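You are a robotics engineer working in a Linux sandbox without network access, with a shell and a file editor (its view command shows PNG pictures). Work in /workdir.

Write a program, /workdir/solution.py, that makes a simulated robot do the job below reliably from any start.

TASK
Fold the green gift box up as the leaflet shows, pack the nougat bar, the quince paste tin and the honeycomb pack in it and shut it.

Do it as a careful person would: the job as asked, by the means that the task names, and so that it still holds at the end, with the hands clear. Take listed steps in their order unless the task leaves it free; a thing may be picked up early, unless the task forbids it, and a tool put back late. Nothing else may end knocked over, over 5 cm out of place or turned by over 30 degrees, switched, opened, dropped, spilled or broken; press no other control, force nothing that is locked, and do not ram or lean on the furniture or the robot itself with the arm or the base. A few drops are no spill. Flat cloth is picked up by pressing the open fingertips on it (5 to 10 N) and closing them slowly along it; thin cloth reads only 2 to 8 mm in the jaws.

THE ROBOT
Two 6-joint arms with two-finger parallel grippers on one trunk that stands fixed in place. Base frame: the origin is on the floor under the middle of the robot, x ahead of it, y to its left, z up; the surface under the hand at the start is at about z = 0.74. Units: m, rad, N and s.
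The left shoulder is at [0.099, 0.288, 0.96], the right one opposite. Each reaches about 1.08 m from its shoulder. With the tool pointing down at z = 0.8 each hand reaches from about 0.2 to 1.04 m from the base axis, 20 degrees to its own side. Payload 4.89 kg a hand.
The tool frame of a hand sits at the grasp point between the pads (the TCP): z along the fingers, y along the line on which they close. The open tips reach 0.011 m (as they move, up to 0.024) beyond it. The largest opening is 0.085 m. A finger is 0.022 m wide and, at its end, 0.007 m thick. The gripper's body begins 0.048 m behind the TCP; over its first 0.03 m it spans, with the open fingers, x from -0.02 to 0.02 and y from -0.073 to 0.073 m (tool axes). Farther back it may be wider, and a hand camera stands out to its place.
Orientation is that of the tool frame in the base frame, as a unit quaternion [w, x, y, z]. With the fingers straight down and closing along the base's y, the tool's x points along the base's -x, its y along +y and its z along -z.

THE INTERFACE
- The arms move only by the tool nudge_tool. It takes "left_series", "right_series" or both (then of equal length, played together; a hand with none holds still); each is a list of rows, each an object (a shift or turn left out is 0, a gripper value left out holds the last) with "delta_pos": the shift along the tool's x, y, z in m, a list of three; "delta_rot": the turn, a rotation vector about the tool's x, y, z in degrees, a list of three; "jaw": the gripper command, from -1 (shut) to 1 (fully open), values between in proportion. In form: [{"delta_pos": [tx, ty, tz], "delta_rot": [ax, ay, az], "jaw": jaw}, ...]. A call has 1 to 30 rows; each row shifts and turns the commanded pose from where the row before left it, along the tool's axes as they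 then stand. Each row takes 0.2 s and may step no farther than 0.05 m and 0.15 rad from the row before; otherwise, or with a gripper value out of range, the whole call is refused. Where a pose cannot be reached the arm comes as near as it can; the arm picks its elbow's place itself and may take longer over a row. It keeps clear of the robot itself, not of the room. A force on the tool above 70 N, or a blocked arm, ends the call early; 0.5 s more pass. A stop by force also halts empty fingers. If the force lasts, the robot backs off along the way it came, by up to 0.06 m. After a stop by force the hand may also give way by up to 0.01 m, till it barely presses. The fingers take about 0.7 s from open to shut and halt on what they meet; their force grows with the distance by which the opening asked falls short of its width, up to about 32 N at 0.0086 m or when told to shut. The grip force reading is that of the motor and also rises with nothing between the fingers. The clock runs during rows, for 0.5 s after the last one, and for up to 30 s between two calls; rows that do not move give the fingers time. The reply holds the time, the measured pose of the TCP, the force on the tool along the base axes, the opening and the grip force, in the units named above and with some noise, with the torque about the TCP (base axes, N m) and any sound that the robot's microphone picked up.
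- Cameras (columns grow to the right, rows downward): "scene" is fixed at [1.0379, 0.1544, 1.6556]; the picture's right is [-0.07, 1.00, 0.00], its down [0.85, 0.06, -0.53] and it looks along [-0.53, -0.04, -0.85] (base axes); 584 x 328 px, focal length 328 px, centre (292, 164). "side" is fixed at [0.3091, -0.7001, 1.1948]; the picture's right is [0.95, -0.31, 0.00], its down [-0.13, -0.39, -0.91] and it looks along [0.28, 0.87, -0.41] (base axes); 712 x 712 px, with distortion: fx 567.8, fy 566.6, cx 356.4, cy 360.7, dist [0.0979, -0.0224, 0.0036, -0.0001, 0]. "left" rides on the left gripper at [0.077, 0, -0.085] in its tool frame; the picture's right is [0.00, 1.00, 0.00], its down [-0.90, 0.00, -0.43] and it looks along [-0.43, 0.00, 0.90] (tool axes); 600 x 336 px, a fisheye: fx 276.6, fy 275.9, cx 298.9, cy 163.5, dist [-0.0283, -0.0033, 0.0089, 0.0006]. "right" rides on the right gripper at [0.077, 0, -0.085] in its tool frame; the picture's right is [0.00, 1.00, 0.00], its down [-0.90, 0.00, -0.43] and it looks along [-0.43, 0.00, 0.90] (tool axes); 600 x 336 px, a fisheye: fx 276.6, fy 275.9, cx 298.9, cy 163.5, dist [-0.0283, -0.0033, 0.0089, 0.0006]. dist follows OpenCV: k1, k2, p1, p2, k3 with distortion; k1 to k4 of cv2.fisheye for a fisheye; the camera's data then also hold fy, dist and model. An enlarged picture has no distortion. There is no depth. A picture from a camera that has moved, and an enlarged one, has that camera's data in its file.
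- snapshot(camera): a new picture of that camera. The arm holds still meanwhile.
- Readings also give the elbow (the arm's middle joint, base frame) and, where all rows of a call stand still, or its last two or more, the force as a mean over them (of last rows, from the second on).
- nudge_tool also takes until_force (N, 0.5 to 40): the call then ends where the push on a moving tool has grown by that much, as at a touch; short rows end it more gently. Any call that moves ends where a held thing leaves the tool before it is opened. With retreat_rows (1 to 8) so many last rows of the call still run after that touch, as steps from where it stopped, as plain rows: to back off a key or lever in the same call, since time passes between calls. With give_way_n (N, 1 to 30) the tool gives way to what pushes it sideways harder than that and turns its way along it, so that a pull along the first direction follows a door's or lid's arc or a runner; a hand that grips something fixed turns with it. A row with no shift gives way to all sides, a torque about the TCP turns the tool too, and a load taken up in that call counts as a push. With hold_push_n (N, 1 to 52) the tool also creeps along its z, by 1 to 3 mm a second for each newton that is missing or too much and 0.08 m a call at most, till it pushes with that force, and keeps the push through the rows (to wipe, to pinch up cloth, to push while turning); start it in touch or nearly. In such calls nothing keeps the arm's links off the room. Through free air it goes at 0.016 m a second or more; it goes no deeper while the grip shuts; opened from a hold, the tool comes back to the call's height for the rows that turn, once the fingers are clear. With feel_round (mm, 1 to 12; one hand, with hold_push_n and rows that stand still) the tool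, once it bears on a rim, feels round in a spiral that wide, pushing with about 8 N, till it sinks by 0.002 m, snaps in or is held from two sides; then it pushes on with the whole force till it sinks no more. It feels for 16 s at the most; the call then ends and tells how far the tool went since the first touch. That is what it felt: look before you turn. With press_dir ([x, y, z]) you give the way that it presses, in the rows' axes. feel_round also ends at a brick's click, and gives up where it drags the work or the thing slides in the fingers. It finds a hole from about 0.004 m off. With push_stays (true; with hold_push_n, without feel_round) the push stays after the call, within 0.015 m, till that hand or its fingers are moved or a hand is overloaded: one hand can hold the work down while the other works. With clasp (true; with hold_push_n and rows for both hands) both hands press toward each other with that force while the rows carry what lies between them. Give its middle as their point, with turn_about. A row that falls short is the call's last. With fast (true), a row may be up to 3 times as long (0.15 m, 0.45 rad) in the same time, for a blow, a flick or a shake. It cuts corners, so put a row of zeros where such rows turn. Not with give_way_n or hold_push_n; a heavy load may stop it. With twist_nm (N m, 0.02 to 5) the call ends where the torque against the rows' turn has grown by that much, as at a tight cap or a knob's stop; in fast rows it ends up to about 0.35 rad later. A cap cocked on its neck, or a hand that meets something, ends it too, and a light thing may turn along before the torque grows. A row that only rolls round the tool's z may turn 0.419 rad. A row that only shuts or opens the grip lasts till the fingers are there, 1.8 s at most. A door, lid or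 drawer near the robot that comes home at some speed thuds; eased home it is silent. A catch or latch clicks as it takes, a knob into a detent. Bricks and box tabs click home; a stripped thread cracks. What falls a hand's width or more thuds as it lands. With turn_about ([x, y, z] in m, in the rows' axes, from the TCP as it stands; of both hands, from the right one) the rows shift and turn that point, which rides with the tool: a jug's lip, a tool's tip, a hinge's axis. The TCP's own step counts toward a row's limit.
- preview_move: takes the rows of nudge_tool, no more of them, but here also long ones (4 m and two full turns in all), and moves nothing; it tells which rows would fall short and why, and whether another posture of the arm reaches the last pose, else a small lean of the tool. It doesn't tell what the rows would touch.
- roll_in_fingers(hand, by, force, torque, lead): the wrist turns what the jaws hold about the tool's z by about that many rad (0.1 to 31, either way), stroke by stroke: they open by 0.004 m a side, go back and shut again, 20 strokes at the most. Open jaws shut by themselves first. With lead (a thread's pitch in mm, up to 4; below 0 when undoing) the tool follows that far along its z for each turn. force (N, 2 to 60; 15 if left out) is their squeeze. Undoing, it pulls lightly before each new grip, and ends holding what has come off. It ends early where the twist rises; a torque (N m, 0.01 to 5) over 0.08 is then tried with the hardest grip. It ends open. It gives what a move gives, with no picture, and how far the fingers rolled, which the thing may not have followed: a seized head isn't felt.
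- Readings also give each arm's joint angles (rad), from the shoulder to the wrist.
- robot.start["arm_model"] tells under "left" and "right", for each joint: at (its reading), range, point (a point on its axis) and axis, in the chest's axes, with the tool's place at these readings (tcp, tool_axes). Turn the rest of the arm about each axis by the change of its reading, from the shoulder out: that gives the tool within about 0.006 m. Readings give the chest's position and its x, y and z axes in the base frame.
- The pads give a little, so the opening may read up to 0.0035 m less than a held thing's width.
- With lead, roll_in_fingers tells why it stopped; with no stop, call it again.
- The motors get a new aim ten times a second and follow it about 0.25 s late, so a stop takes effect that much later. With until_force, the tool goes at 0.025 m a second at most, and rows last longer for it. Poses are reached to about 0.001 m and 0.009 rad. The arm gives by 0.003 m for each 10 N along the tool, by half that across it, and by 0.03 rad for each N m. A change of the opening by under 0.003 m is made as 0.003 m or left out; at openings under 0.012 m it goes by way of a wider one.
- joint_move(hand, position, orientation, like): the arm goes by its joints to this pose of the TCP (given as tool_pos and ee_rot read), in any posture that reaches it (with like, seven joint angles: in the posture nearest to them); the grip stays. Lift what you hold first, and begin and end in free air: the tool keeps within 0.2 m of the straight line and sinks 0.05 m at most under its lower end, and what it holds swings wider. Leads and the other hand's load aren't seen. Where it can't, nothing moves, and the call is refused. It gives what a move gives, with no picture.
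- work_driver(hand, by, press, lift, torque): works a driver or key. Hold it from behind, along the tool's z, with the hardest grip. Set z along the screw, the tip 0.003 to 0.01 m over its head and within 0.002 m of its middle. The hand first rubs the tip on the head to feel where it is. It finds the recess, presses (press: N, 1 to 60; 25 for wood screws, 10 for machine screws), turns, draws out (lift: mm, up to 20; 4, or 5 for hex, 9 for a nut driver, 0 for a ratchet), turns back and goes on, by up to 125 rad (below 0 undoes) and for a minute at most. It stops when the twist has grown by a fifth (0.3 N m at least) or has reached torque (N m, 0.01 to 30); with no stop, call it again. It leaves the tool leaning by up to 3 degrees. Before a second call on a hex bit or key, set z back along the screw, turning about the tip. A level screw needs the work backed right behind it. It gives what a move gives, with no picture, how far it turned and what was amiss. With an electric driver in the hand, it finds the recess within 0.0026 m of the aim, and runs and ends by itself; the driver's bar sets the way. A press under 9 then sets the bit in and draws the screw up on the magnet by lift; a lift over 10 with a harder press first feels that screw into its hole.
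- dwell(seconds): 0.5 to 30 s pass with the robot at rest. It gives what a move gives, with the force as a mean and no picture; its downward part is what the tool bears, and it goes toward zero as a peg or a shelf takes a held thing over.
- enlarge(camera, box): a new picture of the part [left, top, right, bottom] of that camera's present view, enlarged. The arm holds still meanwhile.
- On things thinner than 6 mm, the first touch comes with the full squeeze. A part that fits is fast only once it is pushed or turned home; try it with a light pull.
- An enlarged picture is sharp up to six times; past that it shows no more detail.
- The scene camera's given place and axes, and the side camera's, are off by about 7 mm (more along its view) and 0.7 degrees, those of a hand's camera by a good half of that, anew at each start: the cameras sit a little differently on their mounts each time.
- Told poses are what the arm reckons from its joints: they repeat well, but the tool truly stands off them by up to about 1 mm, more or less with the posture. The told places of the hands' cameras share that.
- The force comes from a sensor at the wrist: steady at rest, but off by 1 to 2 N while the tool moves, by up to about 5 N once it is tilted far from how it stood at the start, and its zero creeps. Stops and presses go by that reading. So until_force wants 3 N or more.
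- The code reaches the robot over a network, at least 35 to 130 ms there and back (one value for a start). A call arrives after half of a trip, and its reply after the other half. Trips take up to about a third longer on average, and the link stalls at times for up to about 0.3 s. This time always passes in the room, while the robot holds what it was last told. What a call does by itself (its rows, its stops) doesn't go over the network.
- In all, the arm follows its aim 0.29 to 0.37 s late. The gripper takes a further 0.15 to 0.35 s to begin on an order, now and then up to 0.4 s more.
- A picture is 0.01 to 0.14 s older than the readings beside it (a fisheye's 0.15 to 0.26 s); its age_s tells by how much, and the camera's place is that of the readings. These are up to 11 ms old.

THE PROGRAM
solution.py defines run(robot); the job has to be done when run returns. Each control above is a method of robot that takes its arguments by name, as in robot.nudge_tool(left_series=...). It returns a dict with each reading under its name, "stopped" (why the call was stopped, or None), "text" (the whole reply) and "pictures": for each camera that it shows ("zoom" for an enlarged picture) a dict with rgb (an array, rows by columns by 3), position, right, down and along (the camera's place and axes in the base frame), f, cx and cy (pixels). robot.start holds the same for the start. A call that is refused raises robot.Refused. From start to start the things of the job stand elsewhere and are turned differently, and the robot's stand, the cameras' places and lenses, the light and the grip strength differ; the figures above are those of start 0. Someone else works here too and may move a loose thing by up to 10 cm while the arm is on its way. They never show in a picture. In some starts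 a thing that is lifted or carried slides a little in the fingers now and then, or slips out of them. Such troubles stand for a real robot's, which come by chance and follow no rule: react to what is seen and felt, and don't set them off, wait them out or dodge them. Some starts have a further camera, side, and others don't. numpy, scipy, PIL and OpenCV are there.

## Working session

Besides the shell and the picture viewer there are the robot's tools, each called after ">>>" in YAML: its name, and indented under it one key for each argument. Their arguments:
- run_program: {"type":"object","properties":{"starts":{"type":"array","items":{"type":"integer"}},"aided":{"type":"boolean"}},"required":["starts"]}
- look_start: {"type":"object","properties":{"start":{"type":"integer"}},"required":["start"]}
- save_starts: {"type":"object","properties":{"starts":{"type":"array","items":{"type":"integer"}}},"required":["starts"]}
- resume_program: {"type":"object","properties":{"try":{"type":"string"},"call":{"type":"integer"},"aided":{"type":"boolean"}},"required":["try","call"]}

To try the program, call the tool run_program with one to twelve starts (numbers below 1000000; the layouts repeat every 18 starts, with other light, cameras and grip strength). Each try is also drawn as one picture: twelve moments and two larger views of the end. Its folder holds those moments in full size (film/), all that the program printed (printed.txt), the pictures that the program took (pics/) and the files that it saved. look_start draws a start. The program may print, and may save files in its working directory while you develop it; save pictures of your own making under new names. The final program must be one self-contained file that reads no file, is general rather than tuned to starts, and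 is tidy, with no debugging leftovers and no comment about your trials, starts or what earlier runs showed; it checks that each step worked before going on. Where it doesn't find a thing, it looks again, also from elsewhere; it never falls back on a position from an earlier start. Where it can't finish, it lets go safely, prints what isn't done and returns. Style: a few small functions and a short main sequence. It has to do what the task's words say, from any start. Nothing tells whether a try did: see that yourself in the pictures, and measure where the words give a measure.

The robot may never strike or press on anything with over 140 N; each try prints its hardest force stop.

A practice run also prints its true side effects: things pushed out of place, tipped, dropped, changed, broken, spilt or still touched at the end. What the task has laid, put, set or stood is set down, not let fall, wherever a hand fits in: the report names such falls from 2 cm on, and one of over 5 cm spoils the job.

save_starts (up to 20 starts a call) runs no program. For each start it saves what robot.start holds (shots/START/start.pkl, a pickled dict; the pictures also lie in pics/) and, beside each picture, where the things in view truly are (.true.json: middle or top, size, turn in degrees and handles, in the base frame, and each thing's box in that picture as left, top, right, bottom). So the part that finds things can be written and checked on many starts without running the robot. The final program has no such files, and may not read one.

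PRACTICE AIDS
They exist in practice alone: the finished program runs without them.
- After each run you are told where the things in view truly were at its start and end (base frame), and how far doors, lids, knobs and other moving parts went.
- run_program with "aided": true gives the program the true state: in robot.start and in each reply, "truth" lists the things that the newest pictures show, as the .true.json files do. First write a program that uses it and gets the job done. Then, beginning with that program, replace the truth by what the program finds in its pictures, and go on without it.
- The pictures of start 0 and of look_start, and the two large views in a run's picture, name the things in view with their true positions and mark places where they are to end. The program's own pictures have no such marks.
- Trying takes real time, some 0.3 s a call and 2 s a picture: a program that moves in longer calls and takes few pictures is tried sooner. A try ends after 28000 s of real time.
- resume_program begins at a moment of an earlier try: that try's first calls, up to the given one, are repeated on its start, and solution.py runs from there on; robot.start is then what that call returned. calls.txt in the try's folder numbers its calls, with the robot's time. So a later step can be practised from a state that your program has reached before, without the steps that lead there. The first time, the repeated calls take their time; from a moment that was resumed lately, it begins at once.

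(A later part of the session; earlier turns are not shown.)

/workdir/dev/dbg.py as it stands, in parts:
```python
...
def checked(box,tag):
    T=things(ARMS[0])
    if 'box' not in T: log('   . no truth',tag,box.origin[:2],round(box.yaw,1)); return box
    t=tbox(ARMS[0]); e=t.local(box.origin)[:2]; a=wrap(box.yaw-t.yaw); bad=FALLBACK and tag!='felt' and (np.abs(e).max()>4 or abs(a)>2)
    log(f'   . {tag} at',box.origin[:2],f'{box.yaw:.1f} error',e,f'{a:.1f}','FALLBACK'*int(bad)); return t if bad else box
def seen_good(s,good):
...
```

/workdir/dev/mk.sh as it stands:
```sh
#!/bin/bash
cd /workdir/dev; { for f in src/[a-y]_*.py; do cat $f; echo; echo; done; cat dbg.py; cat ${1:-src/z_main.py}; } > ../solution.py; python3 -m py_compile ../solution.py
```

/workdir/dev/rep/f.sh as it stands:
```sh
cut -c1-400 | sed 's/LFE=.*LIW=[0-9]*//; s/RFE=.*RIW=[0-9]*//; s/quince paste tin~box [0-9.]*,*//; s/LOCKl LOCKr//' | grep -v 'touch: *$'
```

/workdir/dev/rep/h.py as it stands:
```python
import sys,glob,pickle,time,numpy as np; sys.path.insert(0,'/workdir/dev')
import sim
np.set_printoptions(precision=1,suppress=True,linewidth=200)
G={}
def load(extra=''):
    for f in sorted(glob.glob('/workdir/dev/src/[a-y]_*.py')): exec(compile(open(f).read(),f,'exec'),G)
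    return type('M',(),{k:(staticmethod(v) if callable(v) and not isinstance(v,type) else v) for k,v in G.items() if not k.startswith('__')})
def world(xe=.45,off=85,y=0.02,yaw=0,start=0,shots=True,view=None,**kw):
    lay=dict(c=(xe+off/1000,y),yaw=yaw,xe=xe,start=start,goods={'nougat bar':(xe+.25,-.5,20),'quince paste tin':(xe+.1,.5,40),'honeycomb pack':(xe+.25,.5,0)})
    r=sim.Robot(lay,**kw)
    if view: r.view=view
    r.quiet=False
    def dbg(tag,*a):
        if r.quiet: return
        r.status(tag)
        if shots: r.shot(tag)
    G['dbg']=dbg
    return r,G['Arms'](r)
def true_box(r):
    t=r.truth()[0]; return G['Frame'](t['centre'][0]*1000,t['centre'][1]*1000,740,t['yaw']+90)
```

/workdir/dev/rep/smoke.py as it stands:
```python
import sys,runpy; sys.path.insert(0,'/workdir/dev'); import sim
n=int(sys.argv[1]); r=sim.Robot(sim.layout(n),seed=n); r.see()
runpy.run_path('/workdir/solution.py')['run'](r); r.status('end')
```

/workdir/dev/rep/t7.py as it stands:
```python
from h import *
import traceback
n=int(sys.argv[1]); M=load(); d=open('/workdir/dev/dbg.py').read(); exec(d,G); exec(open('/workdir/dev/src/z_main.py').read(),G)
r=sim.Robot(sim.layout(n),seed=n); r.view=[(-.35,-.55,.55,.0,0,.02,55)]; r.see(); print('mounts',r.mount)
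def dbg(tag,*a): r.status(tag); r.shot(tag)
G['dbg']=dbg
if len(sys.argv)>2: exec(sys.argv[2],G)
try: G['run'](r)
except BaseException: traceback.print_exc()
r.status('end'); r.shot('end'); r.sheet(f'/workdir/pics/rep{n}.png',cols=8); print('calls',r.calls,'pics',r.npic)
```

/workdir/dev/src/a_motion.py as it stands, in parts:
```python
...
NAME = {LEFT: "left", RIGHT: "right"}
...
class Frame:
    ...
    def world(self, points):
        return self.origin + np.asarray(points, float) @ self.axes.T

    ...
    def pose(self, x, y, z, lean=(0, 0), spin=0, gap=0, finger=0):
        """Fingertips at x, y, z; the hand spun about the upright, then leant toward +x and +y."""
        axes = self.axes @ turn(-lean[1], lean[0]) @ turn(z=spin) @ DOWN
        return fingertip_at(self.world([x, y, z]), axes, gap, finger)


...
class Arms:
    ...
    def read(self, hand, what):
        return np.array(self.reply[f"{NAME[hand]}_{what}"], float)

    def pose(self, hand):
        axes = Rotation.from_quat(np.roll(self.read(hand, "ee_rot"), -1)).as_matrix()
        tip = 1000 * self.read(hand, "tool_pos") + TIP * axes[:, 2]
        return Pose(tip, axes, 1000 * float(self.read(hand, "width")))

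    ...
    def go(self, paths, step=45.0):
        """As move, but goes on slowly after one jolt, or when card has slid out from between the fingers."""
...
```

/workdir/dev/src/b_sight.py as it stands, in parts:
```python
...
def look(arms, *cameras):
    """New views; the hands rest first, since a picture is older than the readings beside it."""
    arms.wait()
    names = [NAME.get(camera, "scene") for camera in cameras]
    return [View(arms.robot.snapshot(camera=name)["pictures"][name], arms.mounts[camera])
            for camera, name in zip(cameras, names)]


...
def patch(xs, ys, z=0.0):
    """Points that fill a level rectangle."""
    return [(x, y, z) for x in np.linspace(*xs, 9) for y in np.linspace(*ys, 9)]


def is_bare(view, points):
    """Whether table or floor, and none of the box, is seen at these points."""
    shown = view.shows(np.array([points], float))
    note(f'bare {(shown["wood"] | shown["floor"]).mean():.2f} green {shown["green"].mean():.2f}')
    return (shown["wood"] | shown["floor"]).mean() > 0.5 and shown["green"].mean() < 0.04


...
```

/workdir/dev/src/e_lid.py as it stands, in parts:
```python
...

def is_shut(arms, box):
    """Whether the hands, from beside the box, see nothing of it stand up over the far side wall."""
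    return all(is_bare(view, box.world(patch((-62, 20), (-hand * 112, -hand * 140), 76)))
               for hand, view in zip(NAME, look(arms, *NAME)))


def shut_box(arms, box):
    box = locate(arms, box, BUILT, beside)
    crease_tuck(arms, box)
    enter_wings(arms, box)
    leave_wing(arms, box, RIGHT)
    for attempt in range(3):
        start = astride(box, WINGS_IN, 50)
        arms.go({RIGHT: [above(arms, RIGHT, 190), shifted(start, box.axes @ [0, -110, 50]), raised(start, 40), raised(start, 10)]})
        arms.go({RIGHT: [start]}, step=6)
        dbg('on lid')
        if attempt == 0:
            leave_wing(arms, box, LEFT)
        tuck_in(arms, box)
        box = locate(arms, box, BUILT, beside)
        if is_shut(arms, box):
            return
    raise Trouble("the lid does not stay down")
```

```bash
cd /workdir; cat > /tmp/z.py <<'E'
import cv2,glob,numpy as np,os
rows=[]
for s in (9,11,14):
    fs=sorted(glob.glob(f'runs/016_start{s}/pics/*.png'),key=lambda f:int(os.path.basename(f).split('_')[0]))
    fs=[f for f in fs if 'left' in f or 'right' in f]
    print(fs[-4:])
    rows.append(np.hstack([cv2.imread(f) for f in fs[-4:]]))
cv2.imwrite('pics/z.png',cv2.resize(np.vstack(rows),None,fx=.75,fy=.75,interpolation=cv2.INTER_AREA))
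E
python3 /tmp/z.py; tail -12 runs/016_start9/printed.txt | cut -c1-250; cat dev/rep/v.py | head -20
```

```text
['runs/016_start9/pics/281_left.png', 'runs/016_start9/pics/282_right.png', 'runs/016_start9/pics/313_left.png', 'runs/016_start9/pics/314_right.png']
['runs/016_start11/pics/252_left.png', 'runs/016_start11/pics/253_right.png', 'runs/016_start11/pics/283_left.png', 'runs/016_start11/pics/284_right.png']
['runs/016_start14/pics/227_left.png', 'runs/016_start14/pics/228_right.png', 'runs/016_start14/pics/258_left.png', 'runs/016_start14/pics/259_right.png']
[434s] wings pinched 2.9 2.9 | LBE=90 LIW=98 LOW=90 LWT=81 lid=-1 RBE=90 RIW=98 ROW=90 RWT=82 | [0.621, 0.0, 0.742] 0.0 0 L [ 2.2  1.1 -0.4] R [-0.9 -1.2 -0.3]
[437s] wings folded | LBE=90 LIW=98 LLW=95 LWT=81 lid=-2 RBE=90 RIW=98 RLW=96 ROW=90 RWT=82 TF=52 | [0.621, -0.002, 0.741] 0.0 0 L [0.3 1.  0.6] R [-0.1 -0.2  1.7]
[440s] wings in | LBE=90 LFE=90 LIW=98 LLW=95 LOW=90 LWT=81 RFE=90 RIW=98 RLW=96 ROW=90 RWT=82 | [0.622, -0.002, 0.742] 0.0 0 L [3.1 2.9 4.5] R [-3.8  2.4  2.1]
[448s] on lid | FW=90 LBE=90 LFE=90 LIW=98 LLW=96 LOW=90 LWT=81 lid=37 RLW=87 RWT=82 TF=52 | [0.619, -0.001, 0.741] -1.0 0 L [0.4 3.2 3.2] R [ 0.2 -0.2 -0.2]
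[455s] pinned | BW=91 LBE=90 LFE=90 LIW=98 LLW=87 LOW=90 LWT=81 lid=34 RLW=87 RWT=82 TF=56 | [0.617, -0.001, 0.741] 0.0 0 L [-2.3  1.  16.1] R [1.5 0.1 0. ]
[460s] SLID | FW=90 LBE=90 LFE=90 LIW=98 LLW=89 LOW=90 LWT=81 lid=71 RLW=89 RWT=82 TF=112 | [0.618, -0.001, 0.741] 0.0 0 L [1.7 0.2 2.8] R [0.8 0.6 3.2] stopped in row 19 (right hand): the held thing left the tool; the commanded pose is now the measu
[462s] tuck in | FW=90 LBE=90 LFE=90 LIW=98 LLW=89 LOW=90 LWT=81 lid=73 RLW=89 RWT=82 TF=112 | [0.618, -0.001, 0.741] 0.0 0 L [-1.   0.6 14.8] R [-3.2 -1.1  3.2]
[464s] upright | FW=89 LBE=90 LFE=90 LIW=98 LLW=89 LOW=90 LWT=81 lid=73 RFE=90 RLW=89 TF=101 | [0.618, -0.001, 0.741] 0.0 0 L [-1.3  0.9 15.1] R [ 0.2 -1.5  3. ]
[467s] pressed | FW=89 LBE=90 LFE=90 LIW=98 LLW=89 LOW=90 LWT=81 lid=90 RFE=90 RWT=82 TF=90 | [0.618, -0.001, 0.741] 0.0 0 L [-1.4  1.  15.2] R [ 1.7 -0.1  3.4]
[473s] shut | FW=89 LBE=90 LFE=90 LIW=98 LLW=89 LOW=90 LWT=81 lid=90 RFE=90 RWT=82 TF=90 | [0.618, -0.001, 0.741] 0.0 0 L [ 1.6  0.1 -0.9] R [ 0.  -0.1 -0.5]
   . fit 155/185 [112.  43.]
   . locate at [618.9  -1.2] -0.2 error [ 0.9 -0.2] -0.2 
from h import *
import json,cv2
M=load(); G['dbg']=lambda *a:None
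def start(s):
    st=pickle.load(open(f'/workdir/shots/{s}/start.pkl','rb')); T={}
    for f in glob.glob(f'/workdir/shots/{s}/pics/*.true.json'):
        for t in json.load(open(f))['things']: T[t['name']]=t
    return st,T
def frame(t,off=0): return M.Frame(t['centre'][0]*1000,t['centre'][1]*1000,740,t['yaw']+off)
```

View /workdir/pics/z.png

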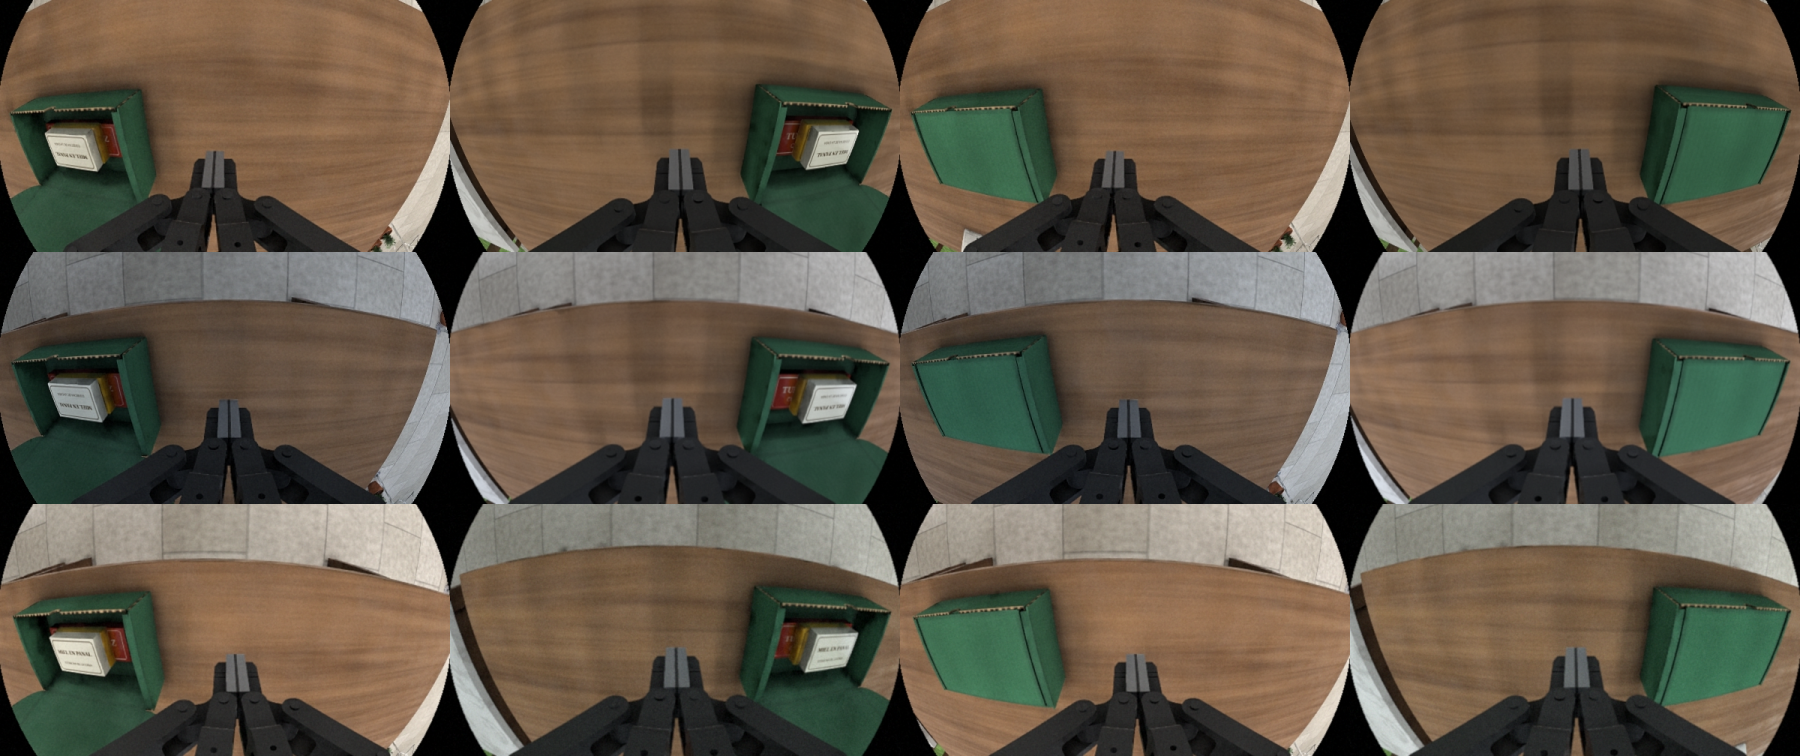

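```bash
cd /workdir; python3 - <<'E'
p='dev/src/e_lid.py'; s=open(p).read()
a=s.index('def is_shut'); b=s.index('def shut_box')
s=s[:a]+'''def is_shut(arms, box):
    """Whether the hands see no lid stand up over the far side wall and no flap stand out before the front wall."""
    arms.go({hand: [box.pose(-50, hand * 150, 180)] for hand in NAME})
    return all(is_bare(view, box.world(points)) for hand, view in zip(NAME, look(arms, *NAME))
               for points in (patch((-62, 20), (-hand * 112, -hand * 135), 73), patch((-98, -75), (-60, 60))))


'''+s[b:]
open(p,'w').write(s)
E
sh dev/mk.sh; cd dev/rep; cat many.sh; sh many.sh 0 13; grep -h "bare\|fit \|Stopped\|The box" /tmp/o0.txt | tail -32; tail -8 /tmp/o13.txt | cut -c1-200
```

```text
printf '%s\n' "$@" | OMP_NUM_THREADS=1 xargs -P2 -I{} sh -c 'python3 t7.py {} "$CODE" > /tmp/o{}.txt 2>&1'
for n in "$@"; do echo "== $n"; grep -B3 -A0 WARN /tmp/o$n.txt | grep -E '^\[|WARN' | sed 's/|.*//' | cut -c1-300; grep -E -A12 Traceback /tmp/o$n.txt | grep -E "line|Error|Trouble" | cut -c1-200; grep -E 'FALLBACK|OFF|STOP|Stopped|is folded|leaflet|\] end|wrist' /tmp/o$n.txt | sh f.sh | cut -c1-200; done
== 0
The box is folded, packed and shut.
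[377s] end | FW=88 BW=88 lid=92 TF=87  LLW=89  RLW=89 | box [0.6199, -0.0049, 0.7415] 0.0 0.0 
== 13
The box is folded, packed and shut.
[393s] end | FW=88 BW=88 lid=92 TF=87  LLW=89  RLW=89 | box [0.6452, -0.0079, 0.7415] -1.4 0.0 
   . fit 1247/1251 [734.6 512.4] 0
   . fit 206/210 [114.7  91.3] 0
   . fit 205/205 [116.1  88.9] 0
   . fit 45/45 [34.9 10.1] 0
   . bare 1.00 green 0.00
   . fit 44/44 [33.9 10.1] 0
   . bare 1.00 green 0.00
   . fit 38/38 [27.9 10.1] 0
   . fit 38/38 [27.9 10.1] 0
   . bare 1.00 green 0.00
   . bare 0.98 green 0.00
   . fit 38/38 [27.9 10.1] 0
   . fit 38/38 [27.9 10.1] 0
   . bare 1.00 green 0.00
   . bare 0.96 green 0.00
   . fit 38/38 [27.9 10.1] 0
   . fit 35/37 [24.9 10.1] 0
   . fit 188/188 [112.  76.] 0
   . fit 188/188 [112.  76.] 0
   . fit 94/94 [56. 38.] 0
   . fit 94/94 [56. 38.] 7
   . fit 94/94 [56. 38.] 2
   . fit 188/188 [112.  76.] 0
   . fit 188/188 [112.  76.] 0
   . bare 1.00 green 0.00
   . bare 1.00 green 0.00
   . bare 1.00 green 0.00
   . bare 1.00 green 0.00
The box is folded, packed and shut.
   . bare 1.00 green 0.00
   . bare 0.99 green 0.00
   . bare 1.00 green 0.00
   . bare 0.99 green 0.00
The box is folded, packed and shut.
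[393s] end | FW=88 BW=88 lid=92 TF=87 LFE=90 LBE=90 LOW=90 LWT=86 LIW=94 LLW=89 RFE=90 RBE=90 ROW=90 RWT=86 RIW=94 RLW=89 | box [0.6452, -0.0079, 0.7415] -1.4 0.0 LOCKl LOCKr
     touch: nougat bar~box 3.4
calls 278 pics 57
```

```bash
cd /workdir; sed -i "s/bad=FALLBACK and tag!='felt'/bad=tag!='felt'/; s/'FALLBACK'\*int(bad)); return t if bad else box/'BADFIT'*int(bad)); return box/" dev/dbg.py; grep -n "BADFIT" dev/dbg.py | cut -c1-220; sh dev/mk.sh; cd dev/rep; python3 smoke.py 15 | tail -4 | cut -c1-200
```

```text
43:    log(f'   . {tag} at',box.origin[:2],f'{box.yaw:.1f} error',e,f'{a:.1f}','BADFIT'*int(bad)); return box
The box is folded, packed and shut.
[402s] end | FW=88 BW=88 lid=92 TF=88 LFE=90 LBE=90 LOW=90 LWT=86 LIW=94 LLW=89 RFE=90 RBE=90 ROW=90 RWT=86 RIW=94 RLW=89 | box [0.6197, -0.0043, 0.7415] -0.1 0.0 LOCKl LOCKr
     touch: L_pad~QPT 26.5, L_pad~HP 28.2, R_pad~NB 28.4, L_pad~LOW 34.7, R_pad~ROW 38.8, L_pad~BW 28.4, R_bracket~FW 6.4, L_pad~box 35.3, R_pad~FW 39.7, R_knuckle~TF 0.6, R_bracket~TF 1.4, R_pad~TF 6
     near: L_cam~box 1, L_cam~FW 3, R_coupler~TF -0, R_link~TF 0, L_link~LFE 2, L_link~LBE 2, L_knuckle~LBE 1, R_link~RFE 2, R_knuckle~RFE -0, R_link~RBE 2, R_knuckle~RBE 1, L_back~lid 5, R_link~RWT 2
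```

>>> run_program:
  starts: [0,2,5,6,13,1,3,4,7,8,10,12]
  aided: true

```text
start 0: the program ran to its end; ended at 468 s after 274 calls; force stops 0; side effects: none; picture: runs/018_start0/film.png
truly, at the start (base frame, m): green gift box middle [0.45, 0.082, 0.741], turned -84.0 degrees; nougat bar middle [0.539, -0.22, 0.749], turned 166.0 degrees; green gift box inside top [0.454, 0.083, 0.743], turned -84.0 degrees; quince paste tin middle [0.46, 0.486, 0.749], turned -146.0 degrees; honeycomb pack middle [0.398, 0.383, 0.749], turned -177.0 degrees; green gift box right back ear middle [0.561, -0.042, 0.741], turned to 0.0 degrees (shut 90.0, open 0.0); green gift box right outer wall middle [0.465, -0.058, 0.741], turned to 0.0 degrees (shut 90.0, open 0.0); green gift box right wall top middle [0.468, -0.094, 0.741], turned to 0.0 degrees (shut 90.0, open 0.0); green gift box right lid wing middle [0.66, -0.018, 0.741], turned to 0.0 degrees (shut 90.0, open 0.0); green gift box right inner wall middle [0.472, -0.129, 0.741], turned to 0.0 degrees (shut 90.0, open 0.0); green gift box back wall middle [0.549, 0.092, 0.741], turned to -0.0 degrees (shut 90.0, open 0.0); green gift box lid middle [0.646, 0.102, 0.741], turned to -0.0 degrees (shut 90.0, open 0.0); green gift box right front ear middle [0.367, -0.062, 0.741], turned to -0.0 degrees (shut 90.0, open 0.0); green gift box left lid wing middle [0.635, 0.223, 0.741], turned to 0.0 degrees (shut 90.0, open 0.0); green gift box left back ear middle [0.534, 0.226, 0.741], turned to 0.0 degrees (shut 90.0, open 0.0); green gift box left inner wall middle [0.429, 0.293, 0.741], turned to 0.0 degrees (shut 90.0, open 0.0)
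truly, at the end (base frame, m): green gift box middle [0.615, 0.0, 0.741], turned -90.0 degrees; nougat bar middle [0.612, -0.004, 0.752], turned -90.0 degrees; green gift box inside top [0.619, 0.0, 0.743], turned -90.0 degrees; quince paste tin middle [0.611, 0.0, 0.77], turned 90.0 degrees; honeycomb pack middle [0.612, 0.003, 0.788], turned 91.0 degrees; green gift box left wall top middle [0.614, 0.105, 0.806], turned to 91.0 degrees (shut 90.0, open 0.0); green gift box right wall top middle [0.616, -0.105, 0.807], turned to 85.2 degrees (shut 90.0, open 0.0); green gift box left front ear middle [0.577, 0.105, 0.773], turned to 89.6 degrees (shut 90.0, open 0.0); green gift box left lid wing middle [0.614, 0.097, 0.781], turned to 89.0 degrees (shut 90.0, open 0.0); green gift box right front ear middle [0.579, -0.105, 0.773], turned to 89.6 degrees (shut 90.0, open 0.0); green gift box right lid wing middle [0.615, -0.098, 0.781], turned to 89.0 degrees (shut 90.0, open 0.0); green gift box left outer wall middle [0.614, 0.108, 0.774], turned to 89.6 degrees (shut 90.0, open 0.0); green gift box right outer wall middle [0.616, -0.109, 0.774], turned to 89.6 degrees (shut 90.0, open 0.0); green gift box left inner wall middle [0.614, 0.101, 0.774], turned to 88.4 degrees (shut 90.0, open 0.0); green gift box right inner wall middle [0.616, -0.101, 0.775], turned to 94.2 degrees (shut 90.0, open 0.0); green gift box left back ear middle [0.65, 0.105, 0.772], turned to 89.6 degrees (shut 90.0, open 0.0)
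truly, parts that move: green gift box right back ear turns from 90 (shut) to 0 (open) degrees: 0 at the start, -48.8 to 149.1 on the way, 89.6 at the end; green gift box right outer wall turns from 90 (shut) to 0 (open) degrees: 0 at the start, 0 to 90.5 on the way, 89.6 at the end; green gift box right wall top turns from 90 (shut) to 0 (open) degrees: 0 at the start, -0.9 to 86.3 on the way, 85.2 at the end; green gift box right lid wing turns from 90 (shut) to 0 (open) degrees: 0 at the start, 0 to 97.3 on the way, 89 at the end; green gift box right inner wall turns from 90 (shut) to 0 (open) degrees: 0 at the start, 0 to 130.6 on the way, 94.2 at the end; green gift box back wall turns from 90 (shut) to 0 (open) degrees: -0 at the start, -0 to 153.8 on the way, 91.2 at the end; green gift box lid turns from 90 (shut) to 0 (open) degrees: -0 at the start, -4.8 to 89.4 on the way, 89.4 at the end; green gift box right front ear turns from 90 (shut) to 0 (open) degrees: -0 at the start, -68 to 152 on the way, 89.6 at the end
0 LIW=88 LOW=90 LWT=91 RFE=90 RIW=94 ROW=90 RWT=85 | [0.617, 0.0, 0.741] 0.0 0 L [-0.6  0.3 -0.8] R [-0.1  0.4 -0.2]
[388s] set down | BW=89 FW=89 LFE=90 LIW=88 LOW=90 LWT=91 RFE=90 RIW=94 ROW=90 RWT=85 | [0.617, 0.0, 0.741] 0.0 0 L [-0.1  0.8  1.3] R [-0.3  0.1 -0.1]
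   . packed (array([-1., -1., 39.]), np.float64(-90.0))
   . fit 178/186 [112.  66.] 0
   . locate at [617.5  -0.7] -0.4 error [ 0.5 -0.7] -0.4 
[403s] pinned | BW=89 FW=89 LBE=90 LFE=90 LIW=88 LOW=90 LWT=91 | [0.617, 0.0, 0.741] 0.0 0 L [-5.2  2.8 15.5] R [-0.3  0.  -0.6]
[407s] tuck pinched 2.9 | BW=89 FW=89 LBE=90 LFE=90 LIW=88 LOW=90 LWT=91 lid=-2 TF=1 | [0.617, 0.0, 0.742] 0.0 0 L [-4.8  2.  14.1] R [-0.6  1.  -0.2]
[414s] tuck bent 3.2 | BW=87 FW=89 LBE=90 LFE=90 LIW=88 LOW=90 LWT=91 lid=-5 TF=93 | [0.621, 0.0, 0.742] 1.0 0 L [-0.6  1.1 13.2] R [ 4.1 -4.2 -0.8]
[419s] released | LBE=90 LFE=90 LIW=88 LOW=90 LWT=91 lid=-1 ROW=90 RWT=85 TF=52 | [0.621, 0.0, 0.741] 1.0 0 L [-1.  -0.3 -0.7] R [ 4.3 -1.6 -1.3]
[424s] wings pinched 2.9 2.9 | LBE=90 LIW=88 LOW=90 LWT=91 lid=-2 RBE=90 RIW=94 ROW=90 RWT=85 | [0.619, 0.001, 0.742] 0.0 0 L [-1.  -0.2 -0.8] R [-1.2  1.6 -1. ]
[427s] wings folded 3.2 2.9 | LBE=90 LIW=88 LLW=94 LOW=90 LWT=91 lid=-2 RBE=90 RIW=94 RLW=97 RWT=85 TF=52 | [0.62, -0.003, 0.741] 1.0 0 L [ 0.6 -0.2  1.7] R [ 2.9 -0.4 -0.2]
[430s] wings in | LBE=90 LFE=90 LIW=88 LLW=94 LOW=90 LWT=91 RFE=90 RIW=94 RLW=97 ROW=90 RWT=85 | [0.622, -0.003, 0.742] 1.0 1 L [ 4.3 -3.8  8.8] R [ 4.7  1.8 -0.9]
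[439s] on lid | FW=90 LBE=90 LFE=90 LIW=88 LLW=96 LOW=90 LWT=91 lid=37 RLW=87 RWT=85 TF=52 | [0.618, 0.0, 0.741] -1.0 0 L [ 1.4 -0.2  6.4] R [-1.3  1.6  1.1]
[449s] pinned | BW=91 LBE=90 LFE=90 LIW=88 LLW=86 LOW=90 LWT=91 lid=34 RLW=86 RWT=85 TF=57 | [0.615, 0.0, 0.741] 0.0 0 L [-4.7  4.  15.8] R [0.3 1.6 1.6]
[453s] tuck in | FW=90 LBE=90 LFE=90 LIW=88 LLW=89 LOW=90 LWT=91 lid=69 RLW=89 RWT=85 TF=113 | [0.615, 0.0, 0.741] 0.0 0 L [-3.6  2.1 15.6] R [ 1.6 -0.5  3. ]
[457s] pressed | FW=89 LBE=90 LFE=90 LIW=88 LLW=89 LOW=90 LWT=91 lid=89 RFE=90 RLW=89 TF=90 | [0.615, 0.0, 0.741] 0.0 0 L [-3.5  1.6 15.2] R [-0.1  0.4  3.1]
[462s] shut | FW=89 LBE=90 LFE=90 LIW=88 LLW=89 LOW=90 LWT=91 lid=89 RFE=90 RWT=85 TF=90 | [0.615, 0.0, 0.741] 0.0 0 L [-0.8  0.2 -0.4] R [ 0.1  0.8 -0.8]
   . fit 164/183 [112.  52.] 0
   . locate at [615.5  -1.5] 0.2 error [ 0.5 -1.5] 0.2 
   . bare 1.00 green 0.00
   . bare 1.00 green 0.00
   . bare 1.00 green 0.00
   . bare 1.00 green 0.00
The box is folded, packed and shut.

start 2: the program ran to its end; ended at 335 s after 198 calls; force stops 0; side effects: none; picture: runs/018_start2/film.png
truly, at the start (base frame, m): green gift box middle [0.668, -0.049, 0.741], turned 153.0 degrees; nougat bar middle [0.569, -0.426, 0.749], turned 158.0 degrees; green gift box inside top [0.667, -0.052, 0.743], turned 153.0 degrees; quince paste tin middle [0.474, 0.272, 0.749], turned 16.0 degrees; honeycomb pack middle [0.668, 0.401, 0.749], turned -34.0 degrees; green gift box left lid wing middle [0.687, -0.28, 0.741], turned to 0.0 degrees (shut 90.0, open 0.0); green gift box lid middle [0.58, -0.224, 0.741], turned to 0.0 degrees (shut 90.0, open 0.0); green gift box left back ear middle [0.745, -0.197, 0.741], turned to 0.0 degrees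 (shut 90.0, open 0.0); green gift box tuck flap middle [0.537, -0.308, 0.741], turned to -0.0 degrees (shut 90.0, open 0.0); green gift box back wall middle [0.624, -0.137, 0.741], turned to -0.0 degrees (shut 90.0, open 0.0); green gift box left outer wall middle [0.794, -0.112, 0.741], turned to 0.0 degrees (shut 90.0, open 0.0); green gift box left wall top middle [0.826, -0.128, 0.741], turned to 0.0 degrees (shut 90.0, open 0.0); green gift box left inner wall middle [0.858, -0.144, 0.741], turned to 0.0 degrees (shut 90.0, open 0.0); green gift box right lid wing middle [0.471, -0.171, 0.741], turned to 0.0 degrees (shut 90.0, open 0.0); green gift box right front ear middle [0.592, 0.099, 0.741], turned to -0.0 degrees (shut 90.0, open 0.0); green gift box right back ear middle [0.504, -0.075, 0.741], turned to 0.0 degrees (shut 90.0, open 0.0)
truly, at the end (base frame, m): green gift box middle [0.533, 0.04, 0.741], turned -87.0 degrees; nougat bar middle [0.559, -0.441, 0.749], turned -180.0 degrees; green gift box inside top [0.537, 0.041, 0.743], turned -87.0 degrees; quince paste tin middle [0.5, 0.44, 0.749], turned 0.0 degrees; honeycomb pack middle [0.679, 0.44, 0.749], turned 0.0 degrees; green gift box front wall middle [0.465, 0.037, 0.774], turned to 87.2 degrees (shut 90.0, open 0.0); green gift box lid middle [0.619, 0.045, 0.87], turned to 0.1 degrees (shut 90.0, open 0.0); green gift box back wall middle [0.604, 0.044, 0.774], turned to 81.2 degrees (shut 90.0, open 0.0); green gift box right front ear middle [0.493, -0.087, 0.774], turned to 48.3 degrees (shut 90.0, open 0.0); green gift box left front ear middle [0.489, 0.145, 0.774], turned to 86.3 degrees (shut 90.0, open 0.0); green gift box left back ear middle [0.569, 0.149, 0.777], turned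 to 86.4 degrees (shut 90.0, open 0.0); green gift box right lid wing middle [0.625, -0.076, 0.871], turned to 0.1 degrees (shut 90.0, open 0.0); green gift box tuck flap middle [0.633, 0.046, 0.963], turned to 0.0 degrees (shut 90.0, open 0.0); green gift box left lid wing middle [0.613, 0.166, 0.871], turned to 0.2 degrees (shut 90.0, open 0.0); green gift box right outer wall middle [0.54, -0.1, 0.742], turned to 0.0 degrees (shut 90.0, open 0.0); green gift box right back ear middle [0.621, -0.088, 0.771], turned to -20.8 degrees (shut 90.0, open 0.0)
truly, parts that move: green gift box left lid wing turns from 90 (shut) to 0 (open) degrees: 0 at the start, 0 to 0.2 on the way, 0.2 at the end; green gift box lid turns from 90 (shut) to 0 (open) degrees: 0 at the start, -1.1 to 1.6 on the way, 0.1 at the end; green gift box left back ear turns from 90 (shut) to 0 (open) degrees: 0 at the start, -48.4 to 152.1 on the way, 86.4 at the end; green gift box tuck flap turns from 90 (shut) to 0 (open) degrees: -0 at the start, -0 to -0 on the way, 0 at the end; green gift box back wall turns from 90 (shut) to 0 (open) degrees: -0 at the start, -0 to 153.7 on the way, 81.2 at the end; green gift box left outer wall turns from 90 (shut) to 0 (open) degrees: 0 at the start, 0 to 0.6 on the way, 0 at the end; green gift box left wall top turns from 90 (shut) to 0 (open) degrees: 0 at the start, 0 to 0.7 on the way, 0.6 at the end; green gift box left inner wall turns from 90 (shut) to 0 (open) degrees: 0 at the start, 0 to 0 on the way, 0 at the end
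4.2 20.1] R [-2.3 -0.4 -0.7]
[161s] held | BW=25 FW=1 | [0.502, 0.0, 0.741] -2.0 0 L [-5.2  3.1 25. ] R [-0.3 -0.2 -0.6]
[174s] over | BW=24 FW=158 LFE=-68 RFE=-68 | [0.506, -0.002, 0.741] 0.0 0 L [ 1.   2.6 22.9] R [-4.6 -0.2  9.8]
   . fit 39/39 [28.9 10.1] 0
   . inspect at [506.1  -1.7] 0.2 error [0.1 0.3] 0.2 
   . bare 1.00 green 0.00
   . fit 43/43 [32.9 10.1] 0
   . inspect at [515.4  -2.1] -0.2 error [0.4 0.9] -0.2 
[203s] over | BW=154 FW=90 LBE=-48 LFE=-36 LWT=1 lid=-1 RBE=-48 | [0.514, -0.003, 0.741] -1.0 0 L [-3.5  5.  19. ] R [ 7.6 -1.6 16.3]
[208s] released | BW=88 FW=90 LBE=-21 LFE=-36 LWT=1 RBE=-21 | [0.514, -0.004, 0.742] -1.0 0 L [-2.7  3.7 19.2] R [-0.3  0.  -2.7]
   . bare 1.00 green 0.00
   . fit 39/39 [28.9 10.1] 0
   . inspect at [513.9  -3. ] -1.2 error [-0.1 -0. ] -0.2 
[228s] ear | BW=88 FW=88 LBE=-21 LFE=152 LWT=1 lid=2 RBE=-21 RFE=-36 | [0.514, -0.003, 0.741] -1.0 0 L [0.  2.2 0.1] R [-6.3 -3.2 20.9]
[240s] ear | BW=84 FW=87 LBE=152 LFE=87 LWT=1 RBE=-21 RFE=-36 | [0.514, -0.003, 0.741] -1.0 0 L [-1.4  2.1  0.5] R [-5.9 -3.  20.8]
   . fit 40/40 [29.9 10.1] 0
   . inspect at [514.1  -2.8] -1.3 error [0.1 0.2] -0.3 
   . bare 1.00 green 0.00
   . bare 1.00 green 0.00
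   . fit 39/39 [28.9 10.1] 0
   . inspect at [514.6  -2.9] -1.0 error [0.6 0.1] 0.0 
[264s] ear | BW=82 FW=91 LBE=86 LFE=86 RBE=-21 RFE=88 | [0.533, 0.04, 0.741] 4.0 0 L [-2.6 10.6 20.4] R [  1.4 -18.6   1.7]
[276s] ear | BW=82 FW=90 LBE=86 LFE=86 RBE=-21 RFE=83 | [0.533, 0.04, 0.741] 4.0 0 L [-1.6  6.7 19.8] R [-0.7 -0.6 -2.9]
   . fit 0/0 [0. 0.] 42
   . inspect at [514.6  -2.9] -1.0 error [-19.6 -39.9] -4.0 BADFIT
   . bare 1.00 green 0.00
   . bare 0.46 green 0.46
[293s] ear | BW=81 FW=88 LBE=86 LFE=86 RBE=-21 RFE=49 | [0.532, 0.038, 0.741] 3.0 0 L [-4.8  4.5 20. ] R [-1.3 -0.1 -3.2]
   . fit 0/0 [0. 0.] 42
   . inspect at [514.6  -2.9] -1.0 error [-19.6 -39.9] -4.0 BADFIT
   . bare 1.00 green 0.00
   . bare 0.48 green 0.46
[309s] ear | BW=81 FW=88 LBE=86 LFE=86 RBE=-21 RFE=48 | [0.532, 0.038, 0.741] 3.0 0 L [-4.1  3.9 19.9] R [-1.2 -0.2 -3.1]
   . fit 0/0 [0. 0.] 42
   . inspect at [514.6  -2.9] -1.0 error [-19.6 -39.9] -4.0 BADFIT
   . bare 1.00 green 0.00
   . bare 0.44 green 0.46
[325s] ear | BW=81 FW=87 LBE=86 LFE=86 RBE=-21 RFE=49 | [0.532, 0.038, 0.741] 3.0 0 L [-3.7  3.5 19.8] R [-1.  -0.2 -3.2]
Stopped because the right ears do not stay folded. Not done: fold the box, pack the nougat bar, pack the quince paste tin, pack the honeycomb pack, shut the box.

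start 5: the program ran to its end; ended at 231 s after 139 calls; force stops 0; side effects: none; picture: runs/018_start5/film.png
truly, at the start (base frame, m): green gift box middle [0.571, -0.029, 0.741], turned -144.0 degrees; nougat bar middle [0.657, -0.437, 0.749], turned 35.0 degrees; green gift box inside top [0.573, -0.033, 0.743], turned -144.0 degrees; quince paste tin middle [0.531, 0.194, 0.749], turned -77.0 degrees; honeycomb pack middle [0.659, 0.296, 0.749], turned 4.0 degrees; green gift box tuck flap middle [0.743, -0.263, 0.741], turned to -0.0 degrees (shut 90.0, open 0.0); green gift box left front ear middle [0.622, 0.129, 0.741], turned to -0.0 degrees (shut 90.0, open 0.0); green gift box lid middle [0.687, -0.188, 0.741], turned to 0.0 degrees (shut 90.0, open 0.0); green gift box right lid wing middle [0.59, -0.261, 0.741], turned to 0.0 degrees (shut 90.0, open 0.0); green gift box front wall middle [0.513, 0.05, 0.741], turned to 0.0 degrees (shut 90.0, open 0.0); green gift box left outer wall middle [0.685, 0.054, 0.741], turned to 0.0 degrees (shut 90.0, open 0.0); green gift box left wall top middle [0.714, 0.075, 0.741], turned to 0.0 degrees (shut 90.0, open 0.0); green gift box left inner wall middle [0.742, 0.096, 0.741], turned to 0.0 degrees (shut 90.0, open 0.0); green gift box left lid wing middle [0.786, -0.117, 0.741], turned to 0.0 degrees (shut 90.0, open 0.0); green gift box back wall middle [0.63, -0.109, 0.741], turned to -0.0 degrees (shut 90.0, open 0.0); green gift box right back ear middle [0.52, -0.188, 0.741], turned to 0.0 degrees (shut 90.0, open 0.0)
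truly, at the end (base frame, m): green gift box middle [0.51, -0.001, 0.741], turned -92.0 degrees; nougat bar middle [0.648, -0.44, 0.749], turned 0.0 degrees; green gift box inside top [0.514, -0.001, 0.743], turned -92.0 degrees; quince paste tin middle [0.501, 0.441, 0.749], turned 0.0 degrees; honeycomb pack middle [0.649, 0.441, 0.749], turned 0.0 degrees; green gift box left lid wing middle [0.576, 0.118, 0.873], turned to 0.1 degrees (shut 90.0, open 0.0); green gift box left wall top middle [0.516, 0.176, 0.742], turned to 0.7 degrees (shut 90.0, open 0.0); green gift box left inner wall middle [0.517, 0.211, 0.742], turned to -0.0 degrees (shut 90.0, open 0.0); green gift box left front ear middle [0.43, 0.131, 0.773], turned to -36.5 degrees (shut 90.0, open 0.0); green gift box left outer wall middle [0.515, 0.14, 0.742], turned to 0.0 degrees (shut 90.0, open 0.0); green gift box left back ear middle [0.593, 0.128, 0.773], turned to -24.6 degrees (shut 90.0, open 0.0); green gift box right lid wing middle [0.568, -0.124, 0.873], turned to 0.0 degrees (shut 90.0, open 0.0); green gift box lid middle [0.572, -0.003, 0.871], turned to 1.2 degrees (shut 90.0, open 0.0); green gift box front wall middle [0.443, 0.001, 0.774], turned to 90.2 degrees (shut 90.0, open 0.0); green gift box back wall middle [0.576, -0.003, 0.774], turned to 91.3 degrees (shut 90.0, open 0.0); green gift box tuck flap middle [0.568, -0.003, 0.965], turned to 0.0 degrees (shut 90.0, open 0.0)
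truly, parts that move: green gift box tuck flap turns from 90 (shut) to 0 (open) degrees: -0 at the start, -0 to -0 on the way, 0 at the end; green gift box left front ear turns from 90 (shut) to 0 (open) degrees: -0 at the start, -68.7 to -0 on the way, -36.5 at the end; green gift box lid turns from 90 (shut) to 0 (open) degrees: 0 at the start, -0.5 to 1.8 on the way, 1.2 at the end; green gift box right lid wing turns from 90 (shut) to 0 (open) degrees: 0 at the start, 0 to 0 on the way, 0 at the end; green gift box front wall turns from 90 (shut) to 0 (open) degrees: 0 at the start, 0 to 158.2 on the way, 90.2 at the end; green gift box left outer wall turns from 90 (shut) to 0 (open) degrees: 0 at the start, 0 to 0.6 on the way, 0 at the end; green gift box left wall top turns from 90 (shut) to 0 (open) degrees: 0 at the start, 0 to 0.7 on the way, 0.7 at the end; green gift box left inner wall turns from 90 (shut) to 0 (open) degrees: 0 at the start, 0 to 0 on the way, -0 at the end
0.1 10.9]
[81s] slid |  | [0.532, 0.003, 0.741] -17.0 0 L [1.7 2.3 6.9] R [-1.2 -5.8 13.6]
   . fit 17/19 [8.9 8.1] 113
   . fit 199/210 [121.  78.] 0
   . locate at [531.2   4.4] -16.5 error [-0.9  0.2] 0.5 
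[95s] pressing |  | [0.532, 0.004, 0.741] -17.0 0 L [-1.7 -0.1  9.2] R [-1.5 -0.2 11.5]
[97s] slid |  | [0.512, 0.001, 0.741] -6.0 0 L [ 5.  -0.8  6. ] R [-2.6  0.5 11.5]
   . fit 167/176 [113.1  53.9] 0
   . locate at [511.7   1.6] -5.9 error [-0.3  0.5] 0.1 
[105s] pressing |  | [0.512, 0.001, 0.741] -6.0 0 L [-2.4  0.3  8.7] R [-0.8 -0.6  8.8]
[106s] slid |  | [0.505, 0.0, 0.741] -2.0 0 L [ 3.1 -0.2  7.5] R [-2.1 -1.  10.8]
   . fit 167/177 [112.8  54.2] 0
   . locate at [504.    0.2] -2.1 error [-0.   1.2] -0.1 
[114s] pressing |  | [0.504, -0.001, 0.741] -2.0 0 L [-1.3  0.4  7.8] R [-1.8 -0.4  9.8]
[115s] slid |  | [0.503, 0.0, 0.741] -1.0 0 L [3.7 0.  7.4] R [-2.2 -1.1  8.7]
   . fit 161/170 [110.9  50.1] 0
   . locate at [502.    0.2] -0.8 error [-0.   0.2] 0.2 
[128s] lifted | BW=66 FW=5 | [0.543, -0.002, 0.803] 0.0 66 L [-2.9  1.4 19.5] R [ 0.6  1.5 -2. ]
[134s] held | BW=24 FW=1 | [0.501, -0.001, 0.741] -1.0 0 L [-4.2  4.3 24.8] R [ 1.9  0.8 -1.3]
[147s] over | BW=24 FW=158 LFE=-69 RFE=-69 | [0.505, -0.003, 0.741] 1.0 0 L [ 1.1  2.4 22.9] R [-3.1  1.5 10.2]
   . fit 33/33 [22.9 10.1] 0
   . inspect at [503.6  -2.2] 0.9 error [-1.4  0.8] -0.1 
   . bare 1.00 green 0.00
   . fit 40/40 [29.9 10.1] 0
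   . inspect at [514.1  -3.1] 0.3 error [-0.9  0.9] 0.3 
[175s] over | BW=153 FW=90 LBE=-46 LFE=-36 LWT=1 RBE=-46 | [0.512, -0.005, 0.741] -1.0 0 L [-3.6  1.9 19.2] R [ 3.  -2.4 20.2]
[181s] released | BW=88 FW=90 LBE=-20 LFE=-36 LWT=1 RBE=-20 | [0.511, -0.005, 0.742] -1.0 0 L [-4.   1.9 19.4] R [1.5 0.7 1.4]
   . bare 0.07 green 0.88
[196s] over | BW=153 FW=90 LBE=-49 LFE=-36 LWT=1 RBE=-49 | [0.511, -0.005, 0.741] -2.0 0 L [-3.7  1.2 19.7] R [ 5.8 -0.2 11.7]
[201s] released | BW=91 FW=90 LBE=-23 LFE=-36 LWT=1 lid=1 RBE=-23 | [0.511, -0.005, 0.742] -2.0 0 L [-3.6  1.3 19.7] R [1.2 0.7 1.1]
   . bare 0.16 green 0.77
[216s] over | BW=153 FW=90 LBE=-49 LFE=-36 LWT=1 RBE=-49 | [0.511, -0.005, 0.741] -2.0 0 L [-3.3  0.3 19.7] R [ 5.1  0.2 10.5]
[222s] released | BW=92 FW=90 LBE=-25 LFE=-36 LWT=1 lid=1 RBE=-25 | [0.51, -0.005, 0.742] -2.0 0 L [-3.2  0.3 19.4] R [1.5 0.4 1.4]
   . bare 0.21 green 0.73
Stopped because the back wall does not stand. Not done: fold the box, pack the nougat bar, pack the quince paste tin, pack the honeycomb pack, shut the box.

start 6: the program ran to its end; ended at 509 s after 285 calls; force stops 0; side effects: none; picture: runs/018_start6/film.png
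truly, at the start (base frame, m): green gift box middle [0.728, 0.005, 0.741], turned -137.0 degrees; nougat bar middle [0.728, -0.385, 0.749], turned 92.0 degrees; green gift box inside top [0.73, 0.002, 0.743], turned -137.0 degrees; quince paste tin middle [0.648, 0.363, 0.749], turned 123.0 degrees; honeycomb pack middle [0.759, 0.329, 0.749], turned 2.0 degrees; green gift box right inner wall middle [0.572, -0.14, 0.741], turned to 0.0 degrees (shut 90.0, open 0.0); green gift box right wall top middle [0.598, -0.116, 0.741], turned to 0.0 degrees (shut 90.0, open 0.0); green gift box right outer wall middle [0.624, -0.091, 0.741], turned to 0.0 degrees (shut 90.0, open 0.0); green gift box right front ear middle [0.562, -0.016, 0.741], turned to -0.0 degrees (shut 90.0, open 0.0); green gift box right back ear middle [0.695, -0.159, 0.741], turned to 0.0 degrees (shut 90.0, open 0.0); green gift box right lid wing middle [0.773, -0.223, 0.741], turned to 0.0 degrees (shut 90.0, open 0.0); green gift box front wall middle [0.661, 0.077, 0.741], turned to 0.0 degrees (shut 90.0, open 0.0); green gift box back wall middle [0.795, -0.068, 0.741], turned to -0.0 degrees (shut 90.0, open 0.0); green gift box left front ear middle [0.76, 0.168, 0.741], turned to -0.0 degrees (shut 90.0, open 0.0); green gift box lid middle [0.861, -0.139, 0.741], turned to 0.0 degrees (shut 90.0, open 0.0)
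truly, at the end (base frame, m): green gift box middle [0.662, 0.004, 0.741], turned -86.0 degrees; nougat bar middle [0.657, 0.002, 0.752], turned -87.0 degrees; green gift box inside top [0.666, 0.004, 0.743], turned -86.0 degrees; quince paste tin middle [0.658, 0.004, 0.77], turned 94.0 degrees; honeycomb pack middle [0.659, 0.006, 0.788], turned -86.0 degrees; green gift box right wall top middle [0.669, -0.101, 0.807], turned to 79.9 degrees (shut 90.0, open 0.0); green gift box left wall top middle [0.656, 0.109, 0.807], turned to 85.2 degrees (shut 90.0, open 0.0); green gift box right front ear middle [0.632, -0.103, 0.773], turned to 89.6 degrees (shut 90.0, open 0.0); green gift box right lid wing middle [0.667, -0.093, 0.782], turned to 89.0 degrees (shut 90.0, open 0.0); green gift box left front ear middle [0.619, 0.107, 0.773], turned to 89.6 degrees (shut 90.0, open 0.0); green gift box left lid wing middle [0.655, 0.101, 0.782], turned to 89.0 degrees (shut 90.0, open 0.0); green gift box right outer wall middle [0.669, -0.104, 0.774], turned to 89.7 degrees (shut 90.0, open 0.0); green gift box right inner wall middle [0.669, -0.097, 0.776], turned to 99.4 degrees (shut 90.0, open 0.0); green gift box left outer wall middle [0.656, 0.112, 0.774], turned to 89.6 degrees (shut 90.0, open 0.0); green gift box left inner wall middle [0.656, 0.105, 0.775], turned to 94.2 degrees (shut 90.0, open 0.0); green gift box right back ear middle [0.705, -0.099, 0.772], turned to 89.6 degrees (shut 90.0, open 0.0)
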